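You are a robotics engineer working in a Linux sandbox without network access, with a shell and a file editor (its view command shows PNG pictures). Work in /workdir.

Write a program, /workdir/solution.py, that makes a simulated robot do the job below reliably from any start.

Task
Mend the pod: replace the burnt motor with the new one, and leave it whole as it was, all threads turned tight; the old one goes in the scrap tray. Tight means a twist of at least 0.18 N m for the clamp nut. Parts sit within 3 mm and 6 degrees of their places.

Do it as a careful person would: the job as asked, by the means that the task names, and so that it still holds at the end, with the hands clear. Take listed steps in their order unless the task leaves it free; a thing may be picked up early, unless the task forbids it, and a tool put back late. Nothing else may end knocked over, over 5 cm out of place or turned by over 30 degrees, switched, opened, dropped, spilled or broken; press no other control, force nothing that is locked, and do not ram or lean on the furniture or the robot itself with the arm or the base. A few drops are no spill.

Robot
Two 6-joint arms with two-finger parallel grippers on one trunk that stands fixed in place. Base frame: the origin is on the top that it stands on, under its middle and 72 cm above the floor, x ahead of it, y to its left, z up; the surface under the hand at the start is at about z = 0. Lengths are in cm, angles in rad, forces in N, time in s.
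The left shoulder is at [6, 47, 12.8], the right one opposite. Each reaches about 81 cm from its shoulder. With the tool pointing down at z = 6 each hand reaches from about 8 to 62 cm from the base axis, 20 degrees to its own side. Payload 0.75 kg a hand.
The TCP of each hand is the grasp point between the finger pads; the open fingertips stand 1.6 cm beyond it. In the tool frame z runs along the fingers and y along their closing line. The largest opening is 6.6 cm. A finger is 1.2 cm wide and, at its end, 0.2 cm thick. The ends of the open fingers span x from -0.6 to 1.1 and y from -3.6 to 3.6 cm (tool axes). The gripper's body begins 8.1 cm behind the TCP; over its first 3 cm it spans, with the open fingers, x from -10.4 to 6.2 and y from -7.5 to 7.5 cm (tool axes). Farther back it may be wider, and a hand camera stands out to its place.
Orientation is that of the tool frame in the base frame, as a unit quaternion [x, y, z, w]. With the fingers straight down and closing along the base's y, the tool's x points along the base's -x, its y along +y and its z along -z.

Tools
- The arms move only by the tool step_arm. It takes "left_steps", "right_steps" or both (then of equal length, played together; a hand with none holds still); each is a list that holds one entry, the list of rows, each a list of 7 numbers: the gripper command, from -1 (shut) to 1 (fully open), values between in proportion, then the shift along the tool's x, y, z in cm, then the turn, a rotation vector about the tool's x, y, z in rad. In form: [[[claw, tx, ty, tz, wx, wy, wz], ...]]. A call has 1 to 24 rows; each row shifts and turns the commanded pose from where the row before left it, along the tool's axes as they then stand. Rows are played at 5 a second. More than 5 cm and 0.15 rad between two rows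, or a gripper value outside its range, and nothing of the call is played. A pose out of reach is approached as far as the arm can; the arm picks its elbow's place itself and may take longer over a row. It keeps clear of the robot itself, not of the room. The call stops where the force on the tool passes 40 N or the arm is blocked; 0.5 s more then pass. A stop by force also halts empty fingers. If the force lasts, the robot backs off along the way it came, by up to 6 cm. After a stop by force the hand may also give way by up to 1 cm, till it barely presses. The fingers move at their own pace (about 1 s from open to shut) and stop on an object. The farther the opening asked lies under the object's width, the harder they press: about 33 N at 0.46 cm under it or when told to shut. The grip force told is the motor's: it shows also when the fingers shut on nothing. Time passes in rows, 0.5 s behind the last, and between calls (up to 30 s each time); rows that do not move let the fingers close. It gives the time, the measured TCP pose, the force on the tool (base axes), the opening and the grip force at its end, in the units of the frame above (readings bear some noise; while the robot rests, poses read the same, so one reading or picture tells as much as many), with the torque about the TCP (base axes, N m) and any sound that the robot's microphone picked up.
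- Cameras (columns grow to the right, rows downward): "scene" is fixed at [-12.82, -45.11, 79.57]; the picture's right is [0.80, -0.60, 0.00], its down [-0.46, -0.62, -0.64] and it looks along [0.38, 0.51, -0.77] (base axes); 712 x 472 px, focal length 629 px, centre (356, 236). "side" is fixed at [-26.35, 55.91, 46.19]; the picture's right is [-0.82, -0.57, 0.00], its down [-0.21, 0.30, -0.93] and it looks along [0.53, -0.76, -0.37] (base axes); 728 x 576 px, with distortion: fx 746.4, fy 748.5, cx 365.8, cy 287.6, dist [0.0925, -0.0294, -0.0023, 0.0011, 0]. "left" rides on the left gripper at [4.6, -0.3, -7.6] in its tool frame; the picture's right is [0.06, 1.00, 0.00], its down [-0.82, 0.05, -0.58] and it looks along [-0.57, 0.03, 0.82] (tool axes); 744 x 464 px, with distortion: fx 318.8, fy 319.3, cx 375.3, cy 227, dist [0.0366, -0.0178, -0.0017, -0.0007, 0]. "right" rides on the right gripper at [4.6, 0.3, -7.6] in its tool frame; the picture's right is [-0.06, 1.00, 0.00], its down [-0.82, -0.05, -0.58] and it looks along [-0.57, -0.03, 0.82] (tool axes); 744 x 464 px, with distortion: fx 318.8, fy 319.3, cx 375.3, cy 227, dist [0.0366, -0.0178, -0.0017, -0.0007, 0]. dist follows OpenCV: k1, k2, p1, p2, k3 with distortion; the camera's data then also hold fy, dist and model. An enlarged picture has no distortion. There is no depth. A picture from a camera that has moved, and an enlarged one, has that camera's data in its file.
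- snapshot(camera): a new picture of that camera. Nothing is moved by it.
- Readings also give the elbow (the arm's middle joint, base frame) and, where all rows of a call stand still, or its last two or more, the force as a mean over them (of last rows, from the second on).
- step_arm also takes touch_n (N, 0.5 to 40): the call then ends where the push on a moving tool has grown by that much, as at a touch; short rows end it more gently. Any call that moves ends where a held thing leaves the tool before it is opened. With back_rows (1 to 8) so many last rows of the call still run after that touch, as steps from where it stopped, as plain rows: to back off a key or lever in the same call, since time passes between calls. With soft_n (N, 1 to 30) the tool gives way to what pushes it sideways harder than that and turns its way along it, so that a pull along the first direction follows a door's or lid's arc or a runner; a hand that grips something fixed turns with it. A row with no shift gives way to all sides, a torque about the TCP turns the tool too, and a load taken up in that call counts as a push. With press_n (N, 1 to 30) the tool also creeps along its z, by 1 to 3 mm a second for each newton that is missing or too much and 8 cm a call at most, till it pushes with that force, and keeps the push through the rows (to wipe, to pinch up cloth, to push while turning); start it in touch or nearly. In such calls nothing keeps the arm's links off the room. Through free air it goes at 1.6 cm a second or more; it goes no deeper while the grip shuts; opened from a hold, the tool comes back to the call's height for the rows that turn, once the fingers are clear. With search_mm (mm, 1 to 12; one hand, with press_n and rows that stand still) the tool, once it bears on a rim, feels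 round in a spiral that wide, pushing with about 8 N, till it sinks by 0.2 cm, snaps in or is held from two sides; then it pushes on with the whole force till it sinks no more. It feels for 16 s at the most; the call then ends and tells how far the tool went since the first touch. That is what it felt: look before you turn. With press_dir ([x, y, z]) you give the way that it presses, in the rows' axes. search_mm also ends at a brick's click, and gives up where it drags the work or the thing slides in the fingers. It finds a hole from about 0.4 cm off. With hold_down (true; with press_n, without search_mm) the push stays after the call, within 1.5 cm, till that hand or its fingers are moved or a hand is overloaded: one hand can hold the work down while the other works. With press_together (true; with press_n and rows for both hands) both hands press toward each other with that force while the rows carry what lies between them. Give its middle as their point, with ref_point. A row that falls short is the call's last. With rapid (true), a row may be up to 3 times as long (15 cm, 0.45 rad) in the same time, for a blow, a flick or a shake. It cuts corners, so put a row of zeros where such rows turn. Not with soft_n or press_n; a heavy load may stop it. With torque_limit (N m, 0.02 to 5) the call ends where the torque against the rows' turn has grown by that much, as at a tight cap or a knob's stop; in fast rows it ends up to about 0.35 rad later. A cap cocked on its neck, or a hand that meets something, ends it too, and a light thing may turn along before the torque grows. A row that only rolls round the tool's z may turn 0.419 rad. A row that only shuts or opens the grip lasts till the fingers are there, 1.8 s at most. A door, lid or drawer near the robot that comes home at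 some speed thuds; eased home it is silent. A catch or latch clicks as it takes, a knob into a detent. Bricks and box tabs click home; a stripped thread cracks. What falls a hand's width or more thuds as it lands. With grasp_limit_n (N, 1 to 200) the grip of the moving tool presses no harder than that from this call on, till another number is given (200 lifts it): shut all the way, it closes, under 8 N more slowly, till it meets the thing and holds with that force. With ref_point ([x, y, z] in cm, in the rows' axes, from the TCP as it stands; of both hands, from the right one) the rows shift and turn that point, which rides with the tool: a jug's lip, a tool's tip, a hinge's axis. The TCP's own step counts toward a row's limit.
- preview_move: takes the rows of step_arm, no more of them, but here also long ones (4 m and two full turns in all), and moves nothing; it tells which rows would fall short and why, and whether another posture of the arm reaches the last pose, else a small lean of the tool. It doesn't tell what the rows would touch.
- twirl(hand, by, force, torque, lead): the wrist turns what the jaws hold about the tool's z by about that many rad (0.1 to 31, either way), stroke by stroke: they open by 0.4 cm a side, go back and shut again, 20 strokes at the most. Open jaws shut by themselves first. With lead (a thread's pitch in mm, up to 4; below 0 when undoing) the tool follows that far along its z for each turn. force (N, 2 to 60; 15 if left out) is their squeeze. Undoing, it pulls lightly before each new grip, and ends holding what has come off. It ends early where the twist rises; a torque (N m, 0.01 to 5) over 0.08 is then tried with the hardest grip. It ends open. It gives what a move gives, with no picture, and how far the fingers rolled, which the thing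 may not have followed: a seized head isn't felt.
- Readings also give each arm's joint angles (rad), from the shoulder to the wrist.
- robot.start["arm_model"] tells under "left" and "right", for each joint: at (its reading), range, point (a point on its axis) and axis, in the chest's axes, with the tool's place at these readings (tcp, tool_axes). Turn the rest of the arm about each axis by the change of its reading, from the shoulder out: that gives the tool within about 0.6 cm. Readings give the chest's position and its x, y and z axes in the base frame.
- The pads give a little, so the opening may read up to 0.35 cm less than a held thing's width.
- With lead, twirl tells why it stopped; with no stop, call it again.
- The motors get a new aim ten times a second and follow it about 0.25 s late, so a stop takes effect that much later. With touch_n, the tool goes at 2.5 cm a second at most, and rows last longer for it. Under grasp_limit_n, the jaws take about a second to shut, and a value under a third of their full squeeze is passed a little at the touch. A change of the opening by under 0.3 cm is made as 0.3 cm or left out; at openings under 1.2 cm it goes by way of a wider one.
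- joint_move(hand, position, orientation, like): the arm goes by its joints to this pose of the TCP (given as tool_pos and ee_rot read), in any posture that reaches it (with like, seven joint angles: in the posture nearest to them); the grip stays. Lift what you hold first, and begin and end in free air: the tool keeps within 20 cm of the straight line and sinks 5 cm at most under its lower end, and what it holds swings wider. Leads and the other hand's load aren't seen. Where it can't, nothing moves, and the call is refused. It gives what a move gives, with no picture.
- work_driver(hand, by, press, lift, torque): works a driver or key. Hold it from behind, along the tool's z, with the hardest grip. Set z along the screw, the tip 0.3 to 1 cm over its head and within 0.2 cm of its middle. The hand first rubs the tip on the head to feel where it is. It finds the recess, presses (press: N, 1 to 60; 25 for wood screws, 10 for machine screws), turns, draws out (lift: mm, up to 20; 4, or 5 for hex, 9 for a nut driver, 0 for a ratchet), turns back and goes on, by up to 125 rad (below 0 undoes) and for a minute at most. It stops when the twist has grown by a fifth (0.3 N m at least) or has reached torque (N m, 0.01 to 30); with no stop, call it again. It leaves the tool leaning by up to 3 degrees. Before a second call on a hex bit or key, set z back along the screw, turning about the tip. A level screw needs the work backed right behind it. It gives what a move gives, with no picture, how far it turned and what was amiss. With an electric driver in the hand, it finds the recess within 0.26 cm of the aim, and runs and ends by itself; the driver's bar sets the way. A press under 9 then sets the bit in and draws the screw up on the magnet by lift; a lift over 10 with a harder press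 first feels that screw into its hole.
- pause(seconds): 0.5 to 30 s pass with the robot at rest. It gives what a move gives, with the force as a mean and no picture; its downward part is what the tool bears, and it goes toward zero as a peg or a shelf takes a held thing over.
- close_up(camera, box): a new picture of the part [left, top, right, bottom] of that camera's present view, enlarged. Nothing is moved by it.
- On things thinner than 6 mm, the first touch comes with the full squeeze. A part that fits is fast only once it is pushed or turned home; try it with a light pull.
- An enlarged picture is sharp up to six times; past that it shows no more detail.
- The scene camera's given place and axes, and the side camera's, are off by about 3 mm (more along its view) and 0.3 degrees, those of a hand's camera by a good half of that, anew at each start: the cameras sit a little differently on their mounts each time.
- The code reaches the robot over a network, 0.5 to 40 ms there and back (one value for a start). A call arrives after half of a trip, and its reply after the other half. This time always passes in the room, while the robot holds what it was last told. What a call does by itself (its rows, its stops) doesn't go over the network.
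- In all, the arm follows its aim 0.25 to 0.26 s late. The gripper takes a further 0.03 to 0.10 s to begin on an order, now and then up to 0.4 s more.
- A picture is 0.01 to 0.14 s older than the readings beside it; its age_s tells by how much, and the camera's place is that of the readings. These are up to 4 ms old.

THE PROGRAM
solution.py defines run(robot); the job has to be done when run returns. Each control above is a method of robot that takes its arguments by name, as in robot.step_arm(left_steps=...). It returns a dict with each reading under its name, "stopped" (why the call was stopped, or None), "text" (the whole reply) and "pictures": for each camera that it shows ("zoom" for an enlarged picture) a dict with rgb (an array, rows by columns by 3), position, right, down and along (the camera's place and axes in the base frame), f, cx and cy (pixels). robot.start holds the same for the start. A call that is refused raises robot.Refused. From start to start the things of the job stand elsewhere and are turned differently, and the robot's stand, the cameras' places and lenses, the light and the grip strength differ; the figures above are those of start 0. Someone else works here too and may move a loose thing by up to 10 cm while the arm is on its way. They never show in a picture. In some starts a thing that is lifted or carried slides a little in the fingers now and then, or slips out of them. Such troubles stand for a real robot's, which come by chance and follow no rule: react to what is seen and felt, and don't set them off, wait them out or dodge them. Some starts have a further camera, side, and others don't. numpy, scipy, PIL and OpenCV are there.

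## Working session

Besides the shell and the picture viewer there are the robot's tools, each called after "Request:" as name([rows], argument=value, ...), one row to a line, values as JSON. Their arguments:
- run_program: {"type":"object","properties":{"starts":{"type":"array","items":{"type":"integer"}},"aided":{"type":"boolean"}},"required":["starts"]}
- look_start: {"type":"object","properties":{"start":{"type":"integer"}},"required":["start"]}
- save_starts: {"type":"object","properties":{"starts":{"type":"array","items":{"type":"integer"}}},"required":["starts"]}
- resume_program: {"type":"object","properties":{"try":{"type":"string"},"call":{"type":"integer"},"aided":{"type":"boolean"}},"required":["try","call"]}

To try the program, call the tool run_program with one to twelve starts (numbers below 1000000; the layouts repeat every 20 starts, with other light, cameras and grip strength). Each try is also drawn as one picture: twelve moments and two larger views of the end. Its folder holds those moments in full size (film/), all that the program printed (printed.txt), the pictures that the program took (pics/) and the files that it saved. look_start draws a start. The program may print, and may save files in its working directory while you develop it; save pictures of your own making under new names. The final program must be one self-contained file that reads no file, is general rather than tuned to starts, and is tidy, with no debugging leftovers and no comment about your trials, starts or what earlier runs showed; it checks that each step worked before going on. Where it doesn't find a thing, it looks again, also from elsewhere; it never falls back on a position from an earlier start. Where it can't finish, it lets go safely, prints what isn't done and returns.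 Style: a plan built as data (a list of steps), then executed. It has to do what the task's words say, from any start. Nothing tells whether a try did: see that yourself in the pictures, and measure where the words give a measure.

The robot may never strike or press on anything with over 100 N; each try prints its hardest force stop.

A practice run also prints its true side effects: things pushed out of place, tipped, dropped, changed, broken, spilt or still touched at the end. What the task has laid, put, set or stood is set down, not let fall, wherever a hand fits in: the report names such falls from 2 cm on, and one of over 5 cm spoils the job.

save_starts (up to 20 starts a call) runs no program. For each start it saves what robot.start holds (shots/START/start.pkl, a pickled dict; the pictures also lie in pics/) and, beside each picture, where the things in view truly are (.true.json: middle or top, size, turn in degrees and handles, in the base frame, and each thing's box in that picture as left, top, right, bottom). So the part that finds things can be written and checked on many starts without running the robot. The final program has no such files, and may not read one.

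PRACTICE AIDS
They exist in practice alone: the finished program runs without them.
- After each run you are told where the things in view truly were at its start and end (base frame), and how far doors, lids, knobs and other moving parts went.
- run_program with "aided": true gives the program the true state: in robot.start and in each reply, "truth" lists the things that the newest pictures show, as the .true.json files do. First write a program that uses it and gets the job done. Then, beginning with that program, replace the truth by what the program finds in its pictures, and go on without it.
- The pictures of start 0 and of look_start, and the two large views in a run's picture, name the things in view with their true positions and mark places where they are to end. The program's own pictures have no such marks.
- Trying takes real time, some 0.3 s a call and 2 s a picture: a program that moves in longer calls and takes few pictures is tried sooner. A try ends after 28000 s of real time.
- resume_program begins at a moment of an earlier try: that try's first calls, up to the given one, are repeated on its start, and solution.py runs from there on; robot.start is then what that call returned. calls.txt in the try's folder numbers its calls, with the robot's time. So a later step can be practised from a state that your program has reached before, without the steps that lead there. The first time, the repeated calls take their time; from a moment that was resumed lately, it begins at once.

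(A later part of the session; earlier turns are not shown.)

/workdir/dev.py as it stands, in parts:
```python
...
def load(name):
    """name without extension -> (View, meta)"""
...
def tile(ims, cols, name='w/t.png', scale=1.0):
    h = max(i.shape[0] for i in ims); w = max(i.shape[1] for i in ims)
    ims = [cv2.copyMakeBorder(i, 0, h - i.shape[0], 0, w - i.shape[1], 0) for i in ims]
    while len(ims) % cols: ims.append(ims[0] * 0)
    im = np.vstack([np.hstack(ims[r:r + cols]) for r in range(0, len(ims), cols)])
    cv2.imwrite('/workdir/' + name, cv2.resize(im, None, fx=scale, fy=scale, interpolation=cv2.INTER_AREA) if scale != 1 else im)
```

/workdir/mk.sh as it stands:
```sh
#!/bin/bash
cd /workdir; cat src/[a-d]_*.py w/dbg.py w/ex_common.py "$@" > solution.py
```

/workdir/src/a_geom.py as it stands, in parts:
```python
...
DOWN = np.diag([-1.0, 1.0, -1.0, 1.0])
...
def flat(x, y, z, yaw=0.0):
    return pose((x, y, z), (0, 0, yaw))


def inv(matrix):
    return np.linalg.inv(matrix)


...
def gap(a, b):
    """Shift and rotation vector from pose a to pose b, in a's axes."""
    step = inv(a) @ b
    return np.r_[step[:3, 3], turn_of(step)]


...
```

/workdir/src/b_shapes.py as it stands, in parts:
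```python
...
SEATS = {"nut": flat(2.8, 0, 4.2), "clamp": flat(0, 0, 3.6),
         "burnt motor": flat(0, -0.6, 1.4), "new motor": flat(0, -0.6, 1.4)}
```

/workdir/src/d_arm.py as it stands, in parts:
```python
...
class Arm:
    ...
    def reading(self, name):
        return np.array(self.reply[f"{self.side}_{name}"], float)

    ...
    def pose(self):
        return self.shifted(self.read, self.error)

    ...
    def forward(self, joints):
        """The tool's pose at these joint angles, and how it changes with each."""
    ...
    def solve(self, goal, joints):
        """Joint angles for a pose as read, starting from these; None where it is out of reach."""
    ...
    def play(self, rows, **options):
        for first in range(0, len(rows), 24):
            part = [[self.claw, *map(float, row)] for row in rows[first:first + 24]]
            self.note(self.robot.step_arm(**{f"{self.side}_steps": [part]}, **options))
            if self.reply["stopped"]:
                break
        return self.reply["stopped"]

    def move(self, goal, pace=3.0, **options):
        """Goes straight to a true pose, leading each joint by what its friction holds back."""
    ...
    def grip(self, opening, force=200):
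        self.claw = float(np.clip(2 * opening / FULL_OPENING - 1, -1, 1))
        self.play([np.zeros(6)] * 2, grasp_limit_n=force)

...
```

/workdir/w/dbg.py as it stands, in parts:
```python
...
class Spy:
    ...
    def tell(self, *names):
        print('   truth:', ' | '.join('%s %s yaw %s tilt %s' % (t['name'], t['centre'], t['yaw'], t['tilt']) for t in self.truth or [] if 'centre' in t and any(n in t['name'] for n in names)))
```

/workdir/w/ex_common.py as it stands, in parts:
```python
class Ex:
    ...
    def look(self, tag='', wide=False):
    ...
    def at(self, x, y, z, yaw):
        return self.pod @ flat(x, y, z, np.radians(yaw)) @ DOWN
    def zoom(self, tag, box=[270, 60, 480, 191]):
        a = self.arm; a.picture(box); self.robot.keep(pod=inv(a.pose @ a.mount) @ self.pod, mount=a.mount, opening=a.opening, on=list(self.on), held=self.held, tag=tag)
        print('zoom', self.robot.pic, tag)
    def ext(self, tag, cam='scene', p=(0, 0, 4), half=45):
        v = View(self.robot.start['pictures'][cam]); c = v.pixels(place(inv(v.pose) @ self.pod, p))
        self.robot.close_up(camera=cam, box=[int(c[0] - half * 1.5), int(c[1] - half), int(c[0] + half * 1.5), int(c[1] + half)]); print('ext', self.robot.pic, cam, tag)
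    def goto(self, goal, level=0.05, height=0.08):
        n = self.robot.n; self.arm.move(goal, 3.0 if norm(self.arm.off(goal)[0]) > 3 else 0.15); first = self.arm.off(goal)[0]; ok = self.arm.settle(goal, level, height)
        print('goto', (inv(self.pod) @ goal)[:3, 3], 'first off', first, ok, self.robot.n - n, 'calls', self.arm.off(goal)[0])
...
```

View /workdir/w/t.png

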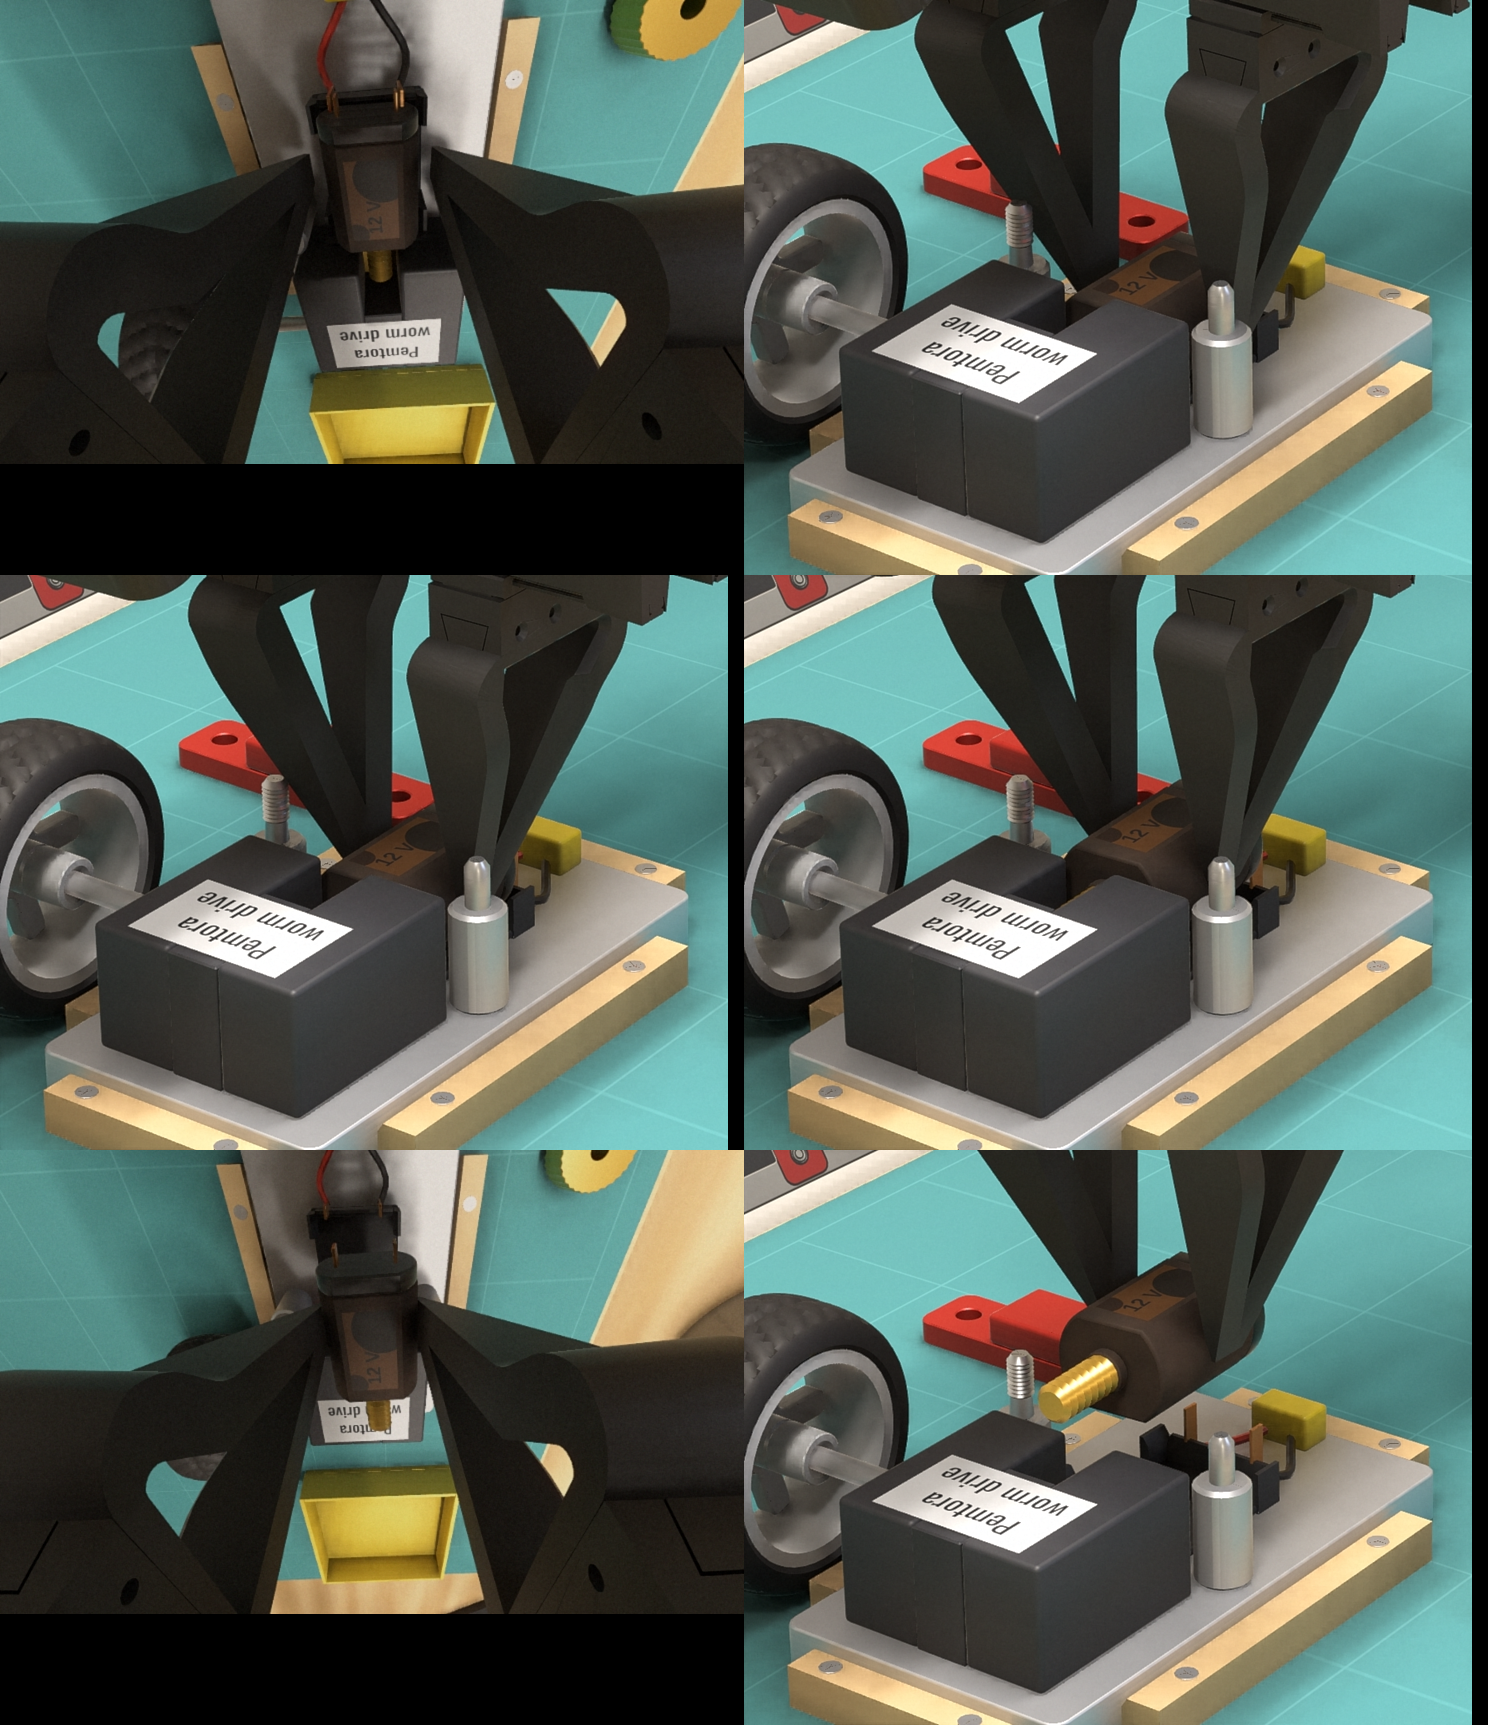

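```bash
cd /workdir && head -24 runs/012_start0/calls.log | cut -c1-200; grep -A1 -E '^(27|30|31) ' runs/012_start0/calls.log | cut -c1-500;  python3 -c "
exec(open('dev.py').read())
ims=[cv2.imread('runs/012_start0/p%04d.png'%n) for n in (32,46,55,60,66,67,75,76)]
tile(ims,2)"
```

```text
1 step_arm {'right_steps': '15 rows g0.12 sum [-0.13  0.19  2.62 -0.01  0.01 -0.01]'}
      t367.4 p[23.68, -7.25, 5.49] F[-3.1, -2.4, 7.0] T[0.02, -0.13, -0.14] w3.68 g0.0 q[1.169, 0.38, 0.0, 1.639, -0.042, 1.133, -0.384] stop=None []
2 step_arm {'right_steps': '5 rows g0.12 sum [-0.68 -0.23 -1.5   0.02 -0.04 -0.  ]'}
      t368.9 p[23.78, -7.13, 5.48] F[0.6, -4.3, -0.6] T[-0.02, 0.02, -0.17] w3.68 g0.0 q[1.168, 0.379, 0.0, 1.639, -0.04, 1.126, -0.386] stop=None []
3 step_arm {'right_steps': '8 rows g0.12 sum [-0.2   0.05 -0.3  -0.01 -0.    0.  ]'}
      t371.1 p[23.79, -7.11, 5.61] F[-0.5, -4.7, -1.6] T[0.12, -0.02, -0.1] w3.71 g0.1 q[1.168, 0.379, 0.0, 1.637, -0.038, 1.127, -0.386] stop=None []
4 step_arm {'right_steps': '5 rows g0.12 sum [-0.15  0.05 -0.15 -0.   -0.   -0.  ]'}
      t372.6 p[23.8, -7.04, 5.76] F[-1.1, -7.5, -2.3] T[0.11, -0.03, -0.09] w3.71 g0.0 q[1.168, 0.379, 0.0, 1.63, -0.037, 1.134, -0.386] stop=None []
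5 step_arm {'right_steps': '3 rows g0.12 sum [-0.12  0.05 -0.   -0.   -0.01 -0.  ]'}
      t373.7 p[23.79, -7.02, 5.84] F[-1.2, -10.8, -0.9] T[0.16, -0.06, -0.22] w3.71 g0.0 q[1.164, 0.379, 0.0, 1.628, -0.03, 1.138, -0.393] stop=None []
6 step_arm {'right_steps': '3 rows g0.12 sum [-0.1   0.03 -0.   -0.   -0.01 -0.  ]'}
      t374.9 p[23.79, -6.94, 5.91] F[-1.4, -10.8, 1.8] T[0.0, -0.1, -0.25] w3.68 g0.1 q[1.162, 0.379, 0.0, 1.627, -0.024, 1.138, -0.393] stop=None []
7 step_arm {'right_steps': '3 rows g0.12 sum [ 0.    0.05  0.13 -0.   -0.   -0.01]'}
      t376.0 p[23.8, -6.93, 5.92] F[-0.7, -10.1, 2.3] T[0.03, 0.02, -0.37] w3.68 g0.2 q[1.162, 0.379, 0.0, 1.627, -0.024, 1.138, -0.393] stop=None []
8 step_arm {'right_steps': '4 rows g0.12 sum [ 0.    0.08  0.14 -0.   -0.   -0.01]'}
      t377.3 p[23.79, -6.98, 5.84] F[-0.9, -11.9, 7.2] T[0.16, -0.15, -0.45] w3.68 g0.2 q[1.161, 0.377, 0.0, 1.63, -0.021, 1.133, -0.396] stop=None []
9 snapshot {'camera': 'right'}
10 close_up {'camera': 'side', 'box': [248, 308, 383, 398]}
11 step_arm {'right_steps': '2 rows g-1.00 sum [0. 0. 0. 0. 0. 0.]', 'grasp_limit_n': 30}
      t378.7 p[23.83, -6.97, 5.84] F[-0.2, -8.0, 3.9] T[0.05, 0.13, -0.52] w2.72 g32.7 q[1.159, 0.375, 0.0, 1.634, -0.019, 1.127, -0.391] stop=None []
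12 step_arm {'right_steps': '4 rows g-1.00 sum [ 0.    0.   -0.32  0.    0.    0.  ]'}
      t380.0 p[23.82, -6.97, 5.85] F[-2.3, -11.6, -0.4] T[0.15, 0.07, -0.46] w2.72 g32.7 q[1.159, 0.375, 0.0, 1.634, -0.019, 1.127, -0.393] stop=None []
13 step_arm {'right_steps': '4 rows g-1.00 sum [ 0.    0.   -0.32  0.    0.    0.  ]'}
      t381.3 p[23.81, -6.98, 5.88] F[-0.3, -8.0, -2.6] T[0.2, 0.01, -0.33] w2.72 g33.1 q[1.159, 0.375, 0.0, 1.634, -0.019, 1.129, -0.398] stop=None []
27 step_arm {'right_steps': '4 rows g-1.00 sum [ 0.    0.   -0.32  0.    0.    0.  ]'}
      t397.4 p[23.27, -6.62, 9.38] F[-0.1, 1.0, -3.2] T[0.07, -0.1, -0.02] w2.69 g33.0 q[1.173, 0.332, 0.0, 1.574, -0.014, 1.225, -0.424] stop=None []
--
30 step_arm {'right_steps': '16 rows g-1.00 sum [ 0.31 -0.86 -2.44  0.02  0.02  0.04]'}
      t401.2 p[24.05, -6.79, 11.93] F[0.6, 0.0, -2.4] T[0.11, -0.06, 0.02] w0.0 g25.5 q[1.164, 0.314, 0.0, 1.515, -0.035, 1.307, -0.398] stop=stopped in row 16 (right hand): the held thing left the tool; the commanded pose is now the measured one ['stopped in row 16 (right hand): the held thing left the tool; the commanded pose is now the measured one']
31 step_arm {'right_steps': '5 rows g-1.00 sum [ 0.05  0.51  0.63 -0.    0.   -0.01]'}
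      t402.7 p[23.72, -6.75, 11.53] F[1.5, 1.8, 0.1] T[-0.07, 0.03, 0.0] w0.0 g25.7 q[1.171, 0.312, 0.0, 1.529, -0.037, 1.292, -0.398] stop=None []
```

View /workdir/w/t.png

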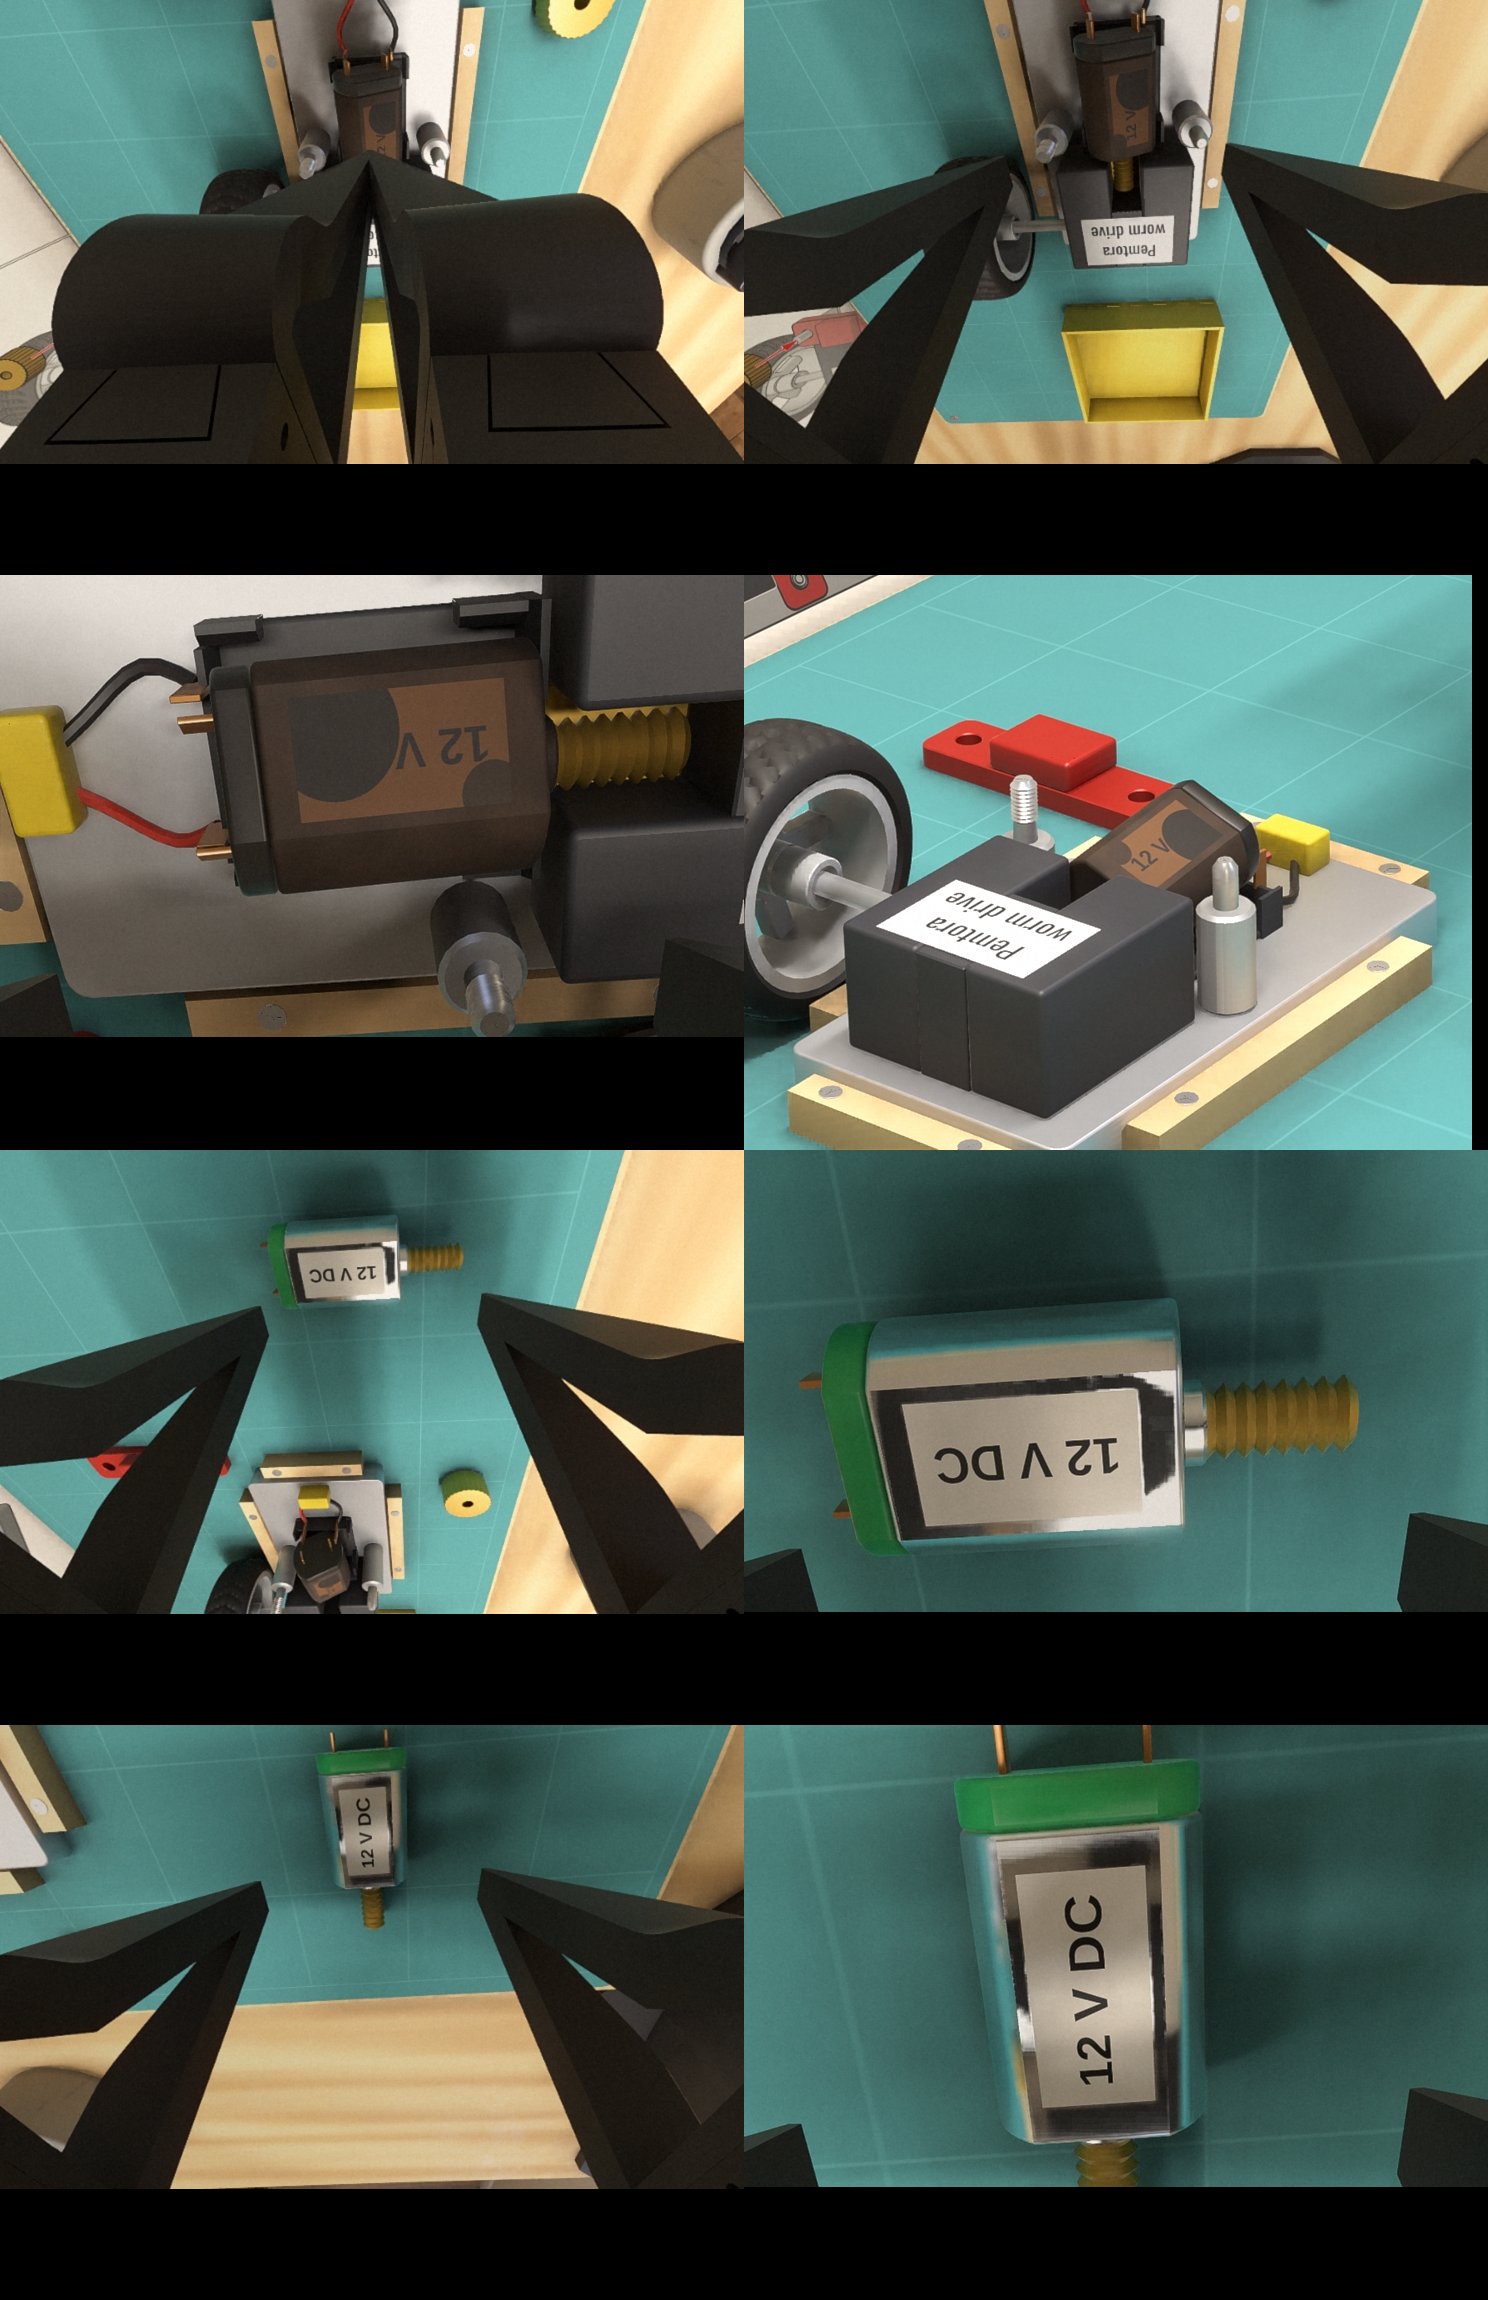

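```bash
cd /workdir && cat > w/e10.py <<'E'
START = 0
def run(robot):
    robot = Spy(robot); t0 = _time.time()
    x = Ex(robot); a = x.arm; a.claw = 2 * 3.7 / 6.6 - 1
    a.error = np.r_[-0.01, -0.28, 0, np.radians([0.5, 2.05, -0.2])]
    a.mount = _pickle.load(open('/workdir/runs/008_start0/p0174.pkl', 'rb'))['mount']; x.on = ['burnt motor']
    def say(t): print('   ', t, 'q6 %.2f' % a.joints[5], a.pose[:3, 3] - p0[:3, 3], a.reading('contact_force'), a.reading('wrist_torque'), a.opening)
    G = flat(0, -1.35, 0.85) @ pose(turn=(np.radians(10), 0, 0)) @ flat(0, 0, 0, np.pi / 2) @ DOWN @ pose((-0.39, 0, -1.57))
    def hand(x_, y_, z_, yaw=0): return x.pod @ flat(x_, y_, z_, np.radians(yaw)) @ G
    a.grip(3.4)
    x.goto(hand(0, -0.6, 3.2), 0.08, 0.15); x.look('above')
    x.goto(hand(0, -0.6, 1.4), 0.08, 0.1); p0 = a.pose; say('at'); x.look('at'); x.ext('at', 'side')
    p0 = a.pose; a.grip(0, 30); say('gripped')
    for i in range(4):
        a.play([[-0.014, 0, -0.08, 0, 0, 0]] * 8); say('lift')
    x.on = []; x.held = ('burnt motor', inv(p0) @ x.pod @ SEATS['burnt motor'])
    x.goto(hand(0, -0.6, 4.0), 0.15, 0.2)
    x.look('lifted'); x.zoom('held', [240, 60, 510, 228]); x.ext('lifted', 'side'); robot.tell('base', 'burnt')
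    x.goto(hand(0, -13, 4.0), 0.3, 0.4)
    x.goto(hand(0, -13, 1.0), 0.3, 0.3); p0 = a.pose
    a.play([[0.017, 0, 0.1, 0, 0, 0]] * 24, touch_n=4); say('touch')
    a.grip(3.8); say('opened'); x.held = None; x.look('set'); robot.tell('burnt')
    x.goto(hand(0, -13, 5), 0.3, 0.4); a.grip(6.6)
    for p in ((0, -12, 7, 90), (1.5, -13, 6, 0), (1, -13, 6, 40), (0, -14, 6, -80)):
        x.goto(x.at(*p), 0.3, 0.4); x.look('burnt'); x.zoom('burnt', [240, 0, 510, 168])
    x.goto(x.at(0, -12, 9, 90), 0.3, 0.4); x.ext('empty', 'side'); x.ext('empty', 'scene', half=35)
    for p in ((0, 0, 8, 90), (2, -1.5, 8, 0), (1, -1, 9, 45), (0, -2.5, 8, -80)):
        x.goto(x.at(*p), 0.3, 0.4); x.look('empty'); x.zoom('empty', [240, 10, 510, 178])
E
./mk.sh w/e10.py
```

```text
(no output)
```

Request:
resume_program(try="011_start0", call=270, aided=true)

```text
start 0: the program ran to its end; ended at 449 s after 59 calls; force stops 0; side effects: none; picture: runs/013_start0/film.png
truly, at the start (base frame, cm): new motor middle [19.9, -24.5, 3.1], turned 0.0 degrees; motor clamp middle [23.7, -6.0, 6.3], turned -90.0 degrees; clamp nut middle [26.5, -6.0, 6.9], turned -90.0 degrees; burnt motor middle [23.7, -6.6, 4.5], turned -90.0 degrees; scrap tray top [23.2, 13.5, 2.4], turned -90.0 degrees; scrap tray middle [23.2, 13.5, 3.2], turned -90.0 degrees; drive pod base middle [25.7, -5.9, 5.4], turned -90.0 degrees; teal work board middle [27.7, -6.0, 1.5], turned -90.0 degrees; pod leaflet middle [54.4, -6.0, 13.3], turned -90.0 degrees
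truly, at the end (base frame, cm): new motor middle [19.9, -24.5, 3.1], turned 0.0 degrees; motor clamp middle [32.3, -14.1, 2.7], turned -91.0 degrees; clamp nut middle [15.2, -11.0, 2.8], turned 21.0 degrees; burnt motor middle [23.5, -18.8, 3.1], turned -90.0 degrees; scrap tray top [23.2, 13.5, 2.4], turned -90.0 degrees; drive pod base middle [25.6, -5.9, 5.4], turned -90.0 degrees; teal work board middle [27.7, -6.0, 1.5], turned -90.0 degrees; scrap tray middle [23.2, 13.5, 3.2], turned -90.0 degrees; pod leaflet middle [54.4, -6.0, 13.3], turned -90.0 degrees
0.23]
   truth: burnt motor [23.5, -18.8, 3.1] yaw -90.0 tilt 0
goto [  0.   -14.24   7.46] first off [ 0.16 -0.17 -0.16] True 1 calls [ 0.16 -0.17 -0.16]
goto [  0. -12.   7.] first off [-0.06  0.04  0.17] True 1 calls [-0.06  0.04  0.17]
look 30 burnt share 0.73 n 161 tcp in pod [ -0.18 -11.91   7.08] z axis [-0.57  0.08] yaw 90.1 err [-0.02 -0.24 -0.07] [ 0.88  2.51 -0.22] w 6.59 sd [0.16 0.53 0.37] [0.41 0.39 0.19]
zoom 31 burnt
goto [  1.5 -13.    6. ] first off [0.03 0.33 0.26] True 2 calls [-0.01  0.   -0.07]
look 34 burnt share 0.91 n 73 tcp in pod [  1.49 -13.01   5.93] z axis [-0.11  0.3 ] yaw -0.5 err [-0.02 -0.24 -0.07] [ 0.88  2.51 -0.22] w 6.59 sd [2.17 0.39 1.09] [0.7  3.06 1.18]
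zoom 35 burnt
goto [  1. -13.   6.] first off [ 0.14 -0.23 -0.16] True 1 calls [ 0.14 -0.23 -0.16]
look 37 burnt share 0.69 n 64 tcp in pod [  1.14 -13.22   5.84] z axis [-0.05 -0.53] yaw 40.0 err [-0.02 -0.24 -0.07] [ 0.88  2.51 -0.22] w 6.59 sd [0.58 0.61 1.33] [1.41 0.78 0.56]
zoom 38 burnt
goto [  0. -14.   6.] first off [-0.16  0.1  -0.03] True 1 calls [-0.16  0.1  -0.03]
look 40 burnt share 0.00 n 0 tcp in pod [ -0.16 -13.91   5.97] z axis [-0.11  0.37] yaw -79.7 err [-0.02 -0.24 -0.07] [ 0.88  2.51 -0.22] w 6.59 sd [inf inf inf] [inf inf inf]
zoom 41 burnt
goto [  0. -12.   9.] first off [-0.06 -0.28 -0.08] True 2 calls [-0.06 -0.28 -0.08]
ext 44 side empty
ext 45 scene empty
goto [0. 0. 8.] first off [-0.25 -0.06  0.11] True 1 calls [-0.25 -0.06  0.11]
look 47 empty share 0.93 n 275 tcp in pod [-0.17 -0.11  8.16] z axis [-0.4  -0.45] yaw 90.0 err [ 0.06 -0.29 -0.02] [ 0.6   2.59 -0.21] w 6.59 sd [0.07 0.21 0.21] [0.29 0.22 0.15]
zoom 48 empty
goto [ 2.  -1.5  8. ] first off [ 0.35  0.24 -0.4 ] True 2 calls [ 0.04  0.05 -0.25]
look 51 empty share 0.87 n 249 tcp in pod [ 2.08 -1.44  7.8 ] z axis [-0.38 -0.24] yaw 0.2 err [ 0.1  -0.28  0.03] [0.44 2.79 0.  ] w 6.59 sd [0.14 0.07 0.15] [0.17 0.28 0.14]
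zoom 52 empty
goto [ 1. -1.  9.] first off [ 0.07 -0.28 -0.08] True 1 calls [ 0.07 -0.28 -0.08]
look 54 empty share 0.84 n 222 tcp in pod [ 1.05 -1.23  8.93] z axis [ 0.19 -0.64] yaw 44.6 err [ 0.08 -0.24  0.04] [ 0.19  2.63 -0.25] w 6.59 sd [0.1  0.15 0.2 ] [0.34 0.22 0.15]
zoom 55 empty
goto [ 0.  -2.5  8. ] first off [-0.19  0.26  0.31] True 2 calls [ 0.13 -0.13  0.16]
look 58 empty share 0.91 n 219 tcp in pod [ 0.16 -2.69  8.1 ] z axis [ 0.12 -0.27] yaw -80.3 err [ 0.11 -0.29 -0.02] [-0.11  2.74 -0.14] w 6.59 sd [0.08 0.16 0.26] [0.2  0.23 0.13]
zoom 59 empty
```

```bash
cd /workdir && head -22 runs/013_start0/printed.txt | cut -c1-220; ls runs/013_start0/p*.png | cut -c17-21| tr '\n' ' ';  python3 -c "
exec(open('dev.py').read())
ims=[cv2.imread('runs/013_start0/p%04d.png'%n) for n in (44,45,48,52,58,59)]
tile(ims,2)"
```

```text
goto [ 0.   -1.84  5.66] first off [-0.08 -0.26 -0.89] True 2 calls [-0.03 -0.06  0.04]
look 4 above share 0.80 n 140 tcp in pod [ 0.03 -1.91  5.71] z axis [ 0.4  10.31] yaw 89.5 err [ 0.05 -0.29  0.01] [ 0.65  1.79 -0.32] w 3.42 sd [0.09 0.28 0.17] [0.32 0.45 0.27]
goto [ 0.   -1.84  3.86] first off [-0.02  0.11  0.3 ] True 2 calls [0.   0.07 0.1 ]
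    at q6 -0.48 [0. 0. 0.] [1.1 0.5 2.5] [-0.06  0.06 -0.01] 3.42
look 7 at share 0.66 n 131 tcp in pod [ 0.03 -1.75  3.99] z axis [ 0.18 10.21] yaw 90.5 err [ 0.09 -0.26  0.04] [ 0.44  2.01 -0.4 ] w 3.42 sd [0.08 0.12 0.1 ] [0.18 0.4  0.25]
ext 8 side at
    gripped q6 -0.48 [-0.02 -0.02 -0.04] [0.4 1.4 8.7] [-0.14  0.1  -0.01] 2.69
    lift q6 -0.48 [-0.09 -0.08  0.  ] [ 0.6  3.9 -1.1] [ 0.23 -0.06 -0.05] 2.69
    lift q6 -0.48 [-0.13 -0.08  0.07] [ 5.3  8.1 -7.2] [ 0.43 -0.11 -0.05] 2.69
    lift q6 -0.48 [-0.14 -0.15  0.33] [ 4.6  8.8 -7.7] [ 0.46 -0.13 -0.02] 2.69
    lift q6 -0.47 [-0.26 -0.24  0.81] [ 2.2  5.2 -4.2] [ 0.18 -0.08 -0.05] 2.69
goto [ 0.   -1.84  6.46] first off [-0.05 -0.06  1.32] True 4 calls [ 0.    0.02 -0.1 ]
look 18 lifted share 0.93 n 138 tcp in pod [ 0.02 -1.84  6.35] z axis [-0.33  9.95] yaw 90.1 err [ 0.1  -0.29  0.02] [ 0.74  2.14 -0.39] w 2.69 sd [0.09 0.27 0.18] [0.33 0.48 0.28]
zoom 19 held
ext 20 side lifted
   truth: burnt motor [23.7, -6.6, 7.0] yaw -90.0 tilt 3 | drive pod base [25.6, -5.9, 5.4] yaw -90.0 tilt 0
goto [  0.   -14.24   6.46] first off [-0.07  0.48  0.15] True 2 calls [ 0.12 -0.23 -0.05]
goto [  0.   -14.24   3.46] first off [-0.08  0.16 -0.04] True 1 calls [-0.08  0.16 -0.04]
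  [24 step_arm] stopped in row 11 (right hand): the force on the tool changed by as much as was asked; the commanded pose now lies on the row's line, as far along as the tool got ["stopped in row 11 (right hand): the for
    touch q6 -0.70 [ 0.   -0.03 -0.76] [1.2 2.1 1.1] [ 0.1  -0.13 -0.01] 2.69
    opened q6 -0.70 [-0.07 -0.15 -0.79] [ 1.8  2.  -0.9] [ 0.09 -0.06 -0.03] 3.81
look 26 set share 0.59 n 93 tcp in pod [ -0.14 -14.24   2.63] z axis [-0.57 10.19] yaw 90.1 err [ 0.1  -0.29  0.02] [ 0.74  2.14 -0.39] w 3.81 sd [0.19 1.16 0.38] [0.52 0.45 0.23]
p0004 p0007 p0008 p0018 p0019 p0020 p0026 p0030 p0031 p0034 p0035 p0037 p0038 p0040 p0041 p0044 p0045 p0047 p0048 p0051 p0052 p0054 p0055 p0058 p0059 
```

View /workdir/w/t.png

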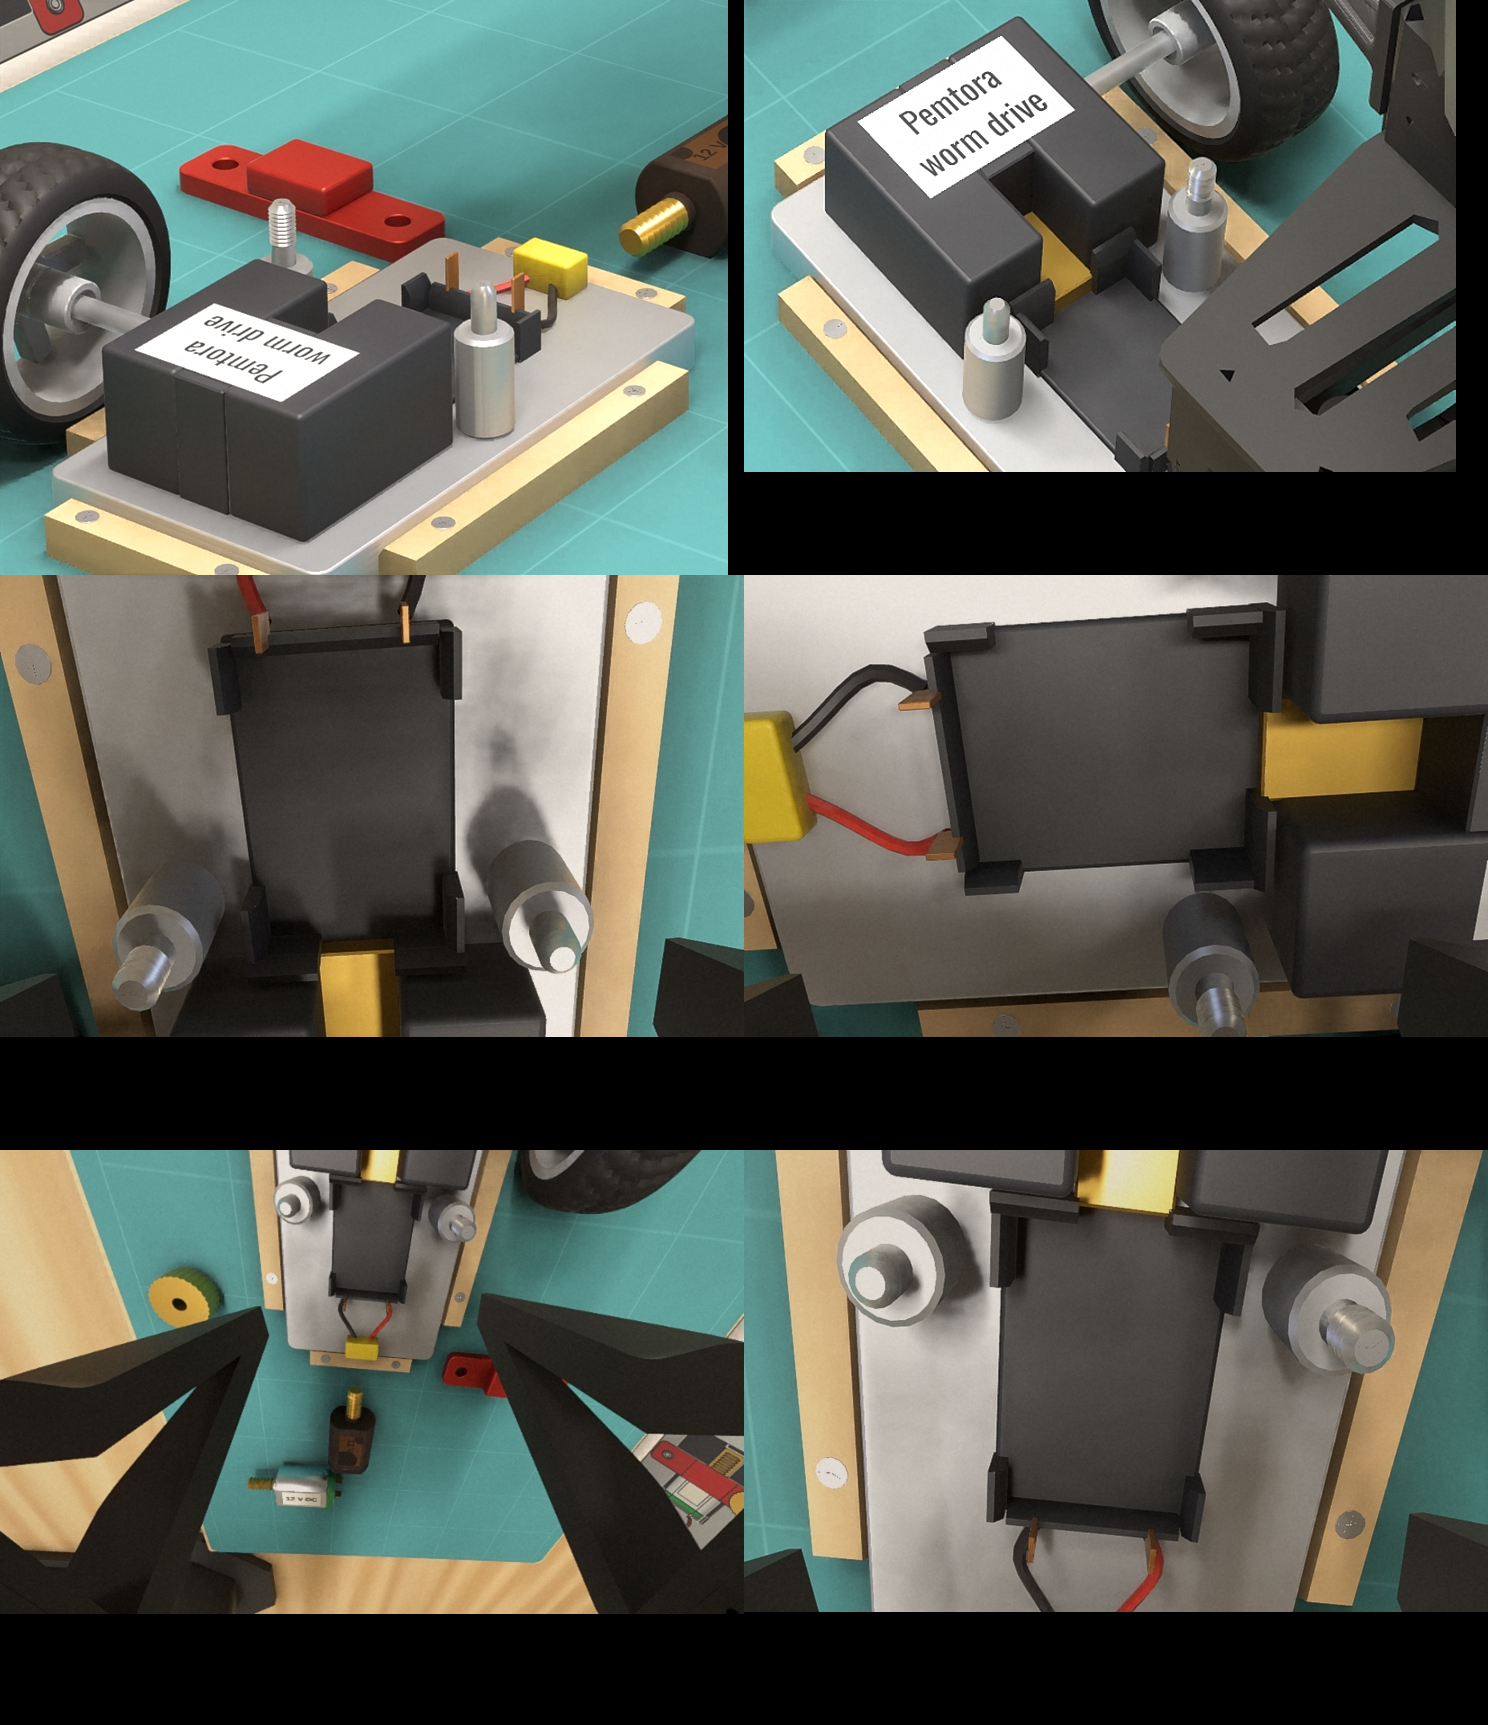

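```bash
cd /workdir && cat > w/e11.py <<'E'
START = 0
def run(robot):
    robot = Spy(robot); rng = np.random.default_rng(1); out = []
    x = Ex(robot); a = x.arm
    cmd = a.read.copy(); play = a.play
    def tracked(rows, **kw):
        nonlocal cmd
        for r in rows: cmd = cmd @ pose(r[:3], r[3:])
        play(rows, **kw)
        out.append(dict(cmd=cmd.copy(), read=a.read.copy(), q=a.joints.copy(), F=a.reading('contact_force'), T=a.reading('wrist_torque'), n=len(rows), t=a.reply['time_s']))
    a.play = tracked
    x.other.move(flat(25, 30, 28) @ DOWN)
    for centre in (flat(26, -8, 16) @ DOWN, flat(20, -25, 13, 1.5) @ DOWN):
        a.move(centre); q0 = a.solve(cmd, a.joints); q = q0.copy()
        for k in range(110):
            s = [0.004, 0.012, 0.03][k // 8 % 3]
            new = q0 + (q - q0) * 0.8 + rng.normal(size=6) * s * np.array([.5, 1, .7, .7, .7, .7])
            n = [2, 6, 12][k % 3]
            qs = [q + (new - q) * i / n for i in range(n + 1)]
            rows = [gap(a.forward(u)[0], a.forward(v)[0]) for u, v in zip(qs, qs[1:])]
            a.play(rows + [np.zeros(6)] * (3 if k % 2 else 0)); q = new
    _pickle.dump(out, open('arm.pkl', 'wb'))
E
./mk.sh w/e11.py
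```

```text
(no output)
```

Request:
run_program(starts=[0,1])

```text
start 0: the program ran to its end; ended at 484 s after 223 calls; force stops 0; side effects: none; picture: runs/014_start0/film.png
truly, at the start (base frame, cm): new motor middle [19.9, -24.5, 3.1], turned 0.0 degrees; motor clamp middle [23.7, -6.0, 6.3], turned -90.0 degrees; clamp nut middle [26.5, -6.0, 6.9], turned -90.0 degrees; burnt motor middle [23.7, -6.6, 4.5], turned -90.0 degrees; scrap tray top [23.2, 13.5, 2.4], turned -90.0 degrees; scrap tray middle [23.2, 13.5, 3.2], turned -90.0 degrees; drive pod base middle [25.7, -5.9, 5.4], turned -90.0 degrees; teal work board middle [27.7, -6.0, 1.5], turned -90.0 degrees; pod leaflet middle [54.4, -6.0, 13.3], turned -90.0 degrees
truly, at the end (base frame, cm): new motor middle [19.9, -24.5, 3.1], turned 0.0 degrees; motor clamp middle [23.7, -6.0, 6.3], turned -90.0 degrees; clamp nut middle [26.5, -6.0, 6.9], turned -90.0 degrees; burnt motor middle [23.7, -6.6, 4.5], turned -90.0 degrees; scrap tray top [23.2, 13.5, 2.4], turned -90.0 degrees; drive pod base middle [25.7, -5.9, 5.4], turned -90.0 degrees; teal work board middle [27.7, -6.0, 1.5], turned -90.0 degrees; scrap tray middle [23.2, 13.5, 3.2], turned -90.0 degrees; pod leaflet middle [54.4, -6.0, 13.3], turned -90.0 degrees

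start 1: the program ran to its end; ended at 489 s after 223 calls; force stops 0; side effects: none; picture: runs/014_start1/film.png
truly, at the start (base frame, cm): new motor middle [29.9, -24.5, 3.1], turned 0.0 degrees; motor clamp middle [33.7, -6.0, 6.3], turned -90.0 degrees; clamp nut middle [36.5, -6.0, 6.9], turned -90.0 degrees; burnt motor middle [33.7, -6.6, 4.5], turned -90.0 degrees; scrap tray top [33.2, 13.5, 2.4], turned -90.0 degrees; scrap tray middle [33.2, 13.5, 3.2], turned -90.0 degrees; drive pod base middle [35.7, -5.9, 5.4], turned -90.0 degrees; teal work board middle [37.7, -6.0, 1.5], turned -90.0 degrees; pod leaflet middle [64.7, -6.3, 13.3], turned -90.0 degrees
truly, at the end (base frame, cm): new motor middle [29.9, -24.5, 3.1], turned 0.0 degrees; motor clamp middle [33.7, -6.0, 6.3], turned -90.0 degrees; clamp nut middle [36.5, -6.0, 6.9], turned -90.0 degrees; burnt motor middle [33.7, -6.6, 4.5], turned -90.0 degrees; scrap tray top [33.2, 13.5, 2.4], turned -90.0 degrees; drive pod base middle [35.7, -5.9, 5.4], turned -90.0 degrees; teal work board middle [37.7, -6.0, 1.5], turned -90.0 degrees; scrap tray middle [33.2, 13.5, 3.2], turned -90.0 degrees
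```

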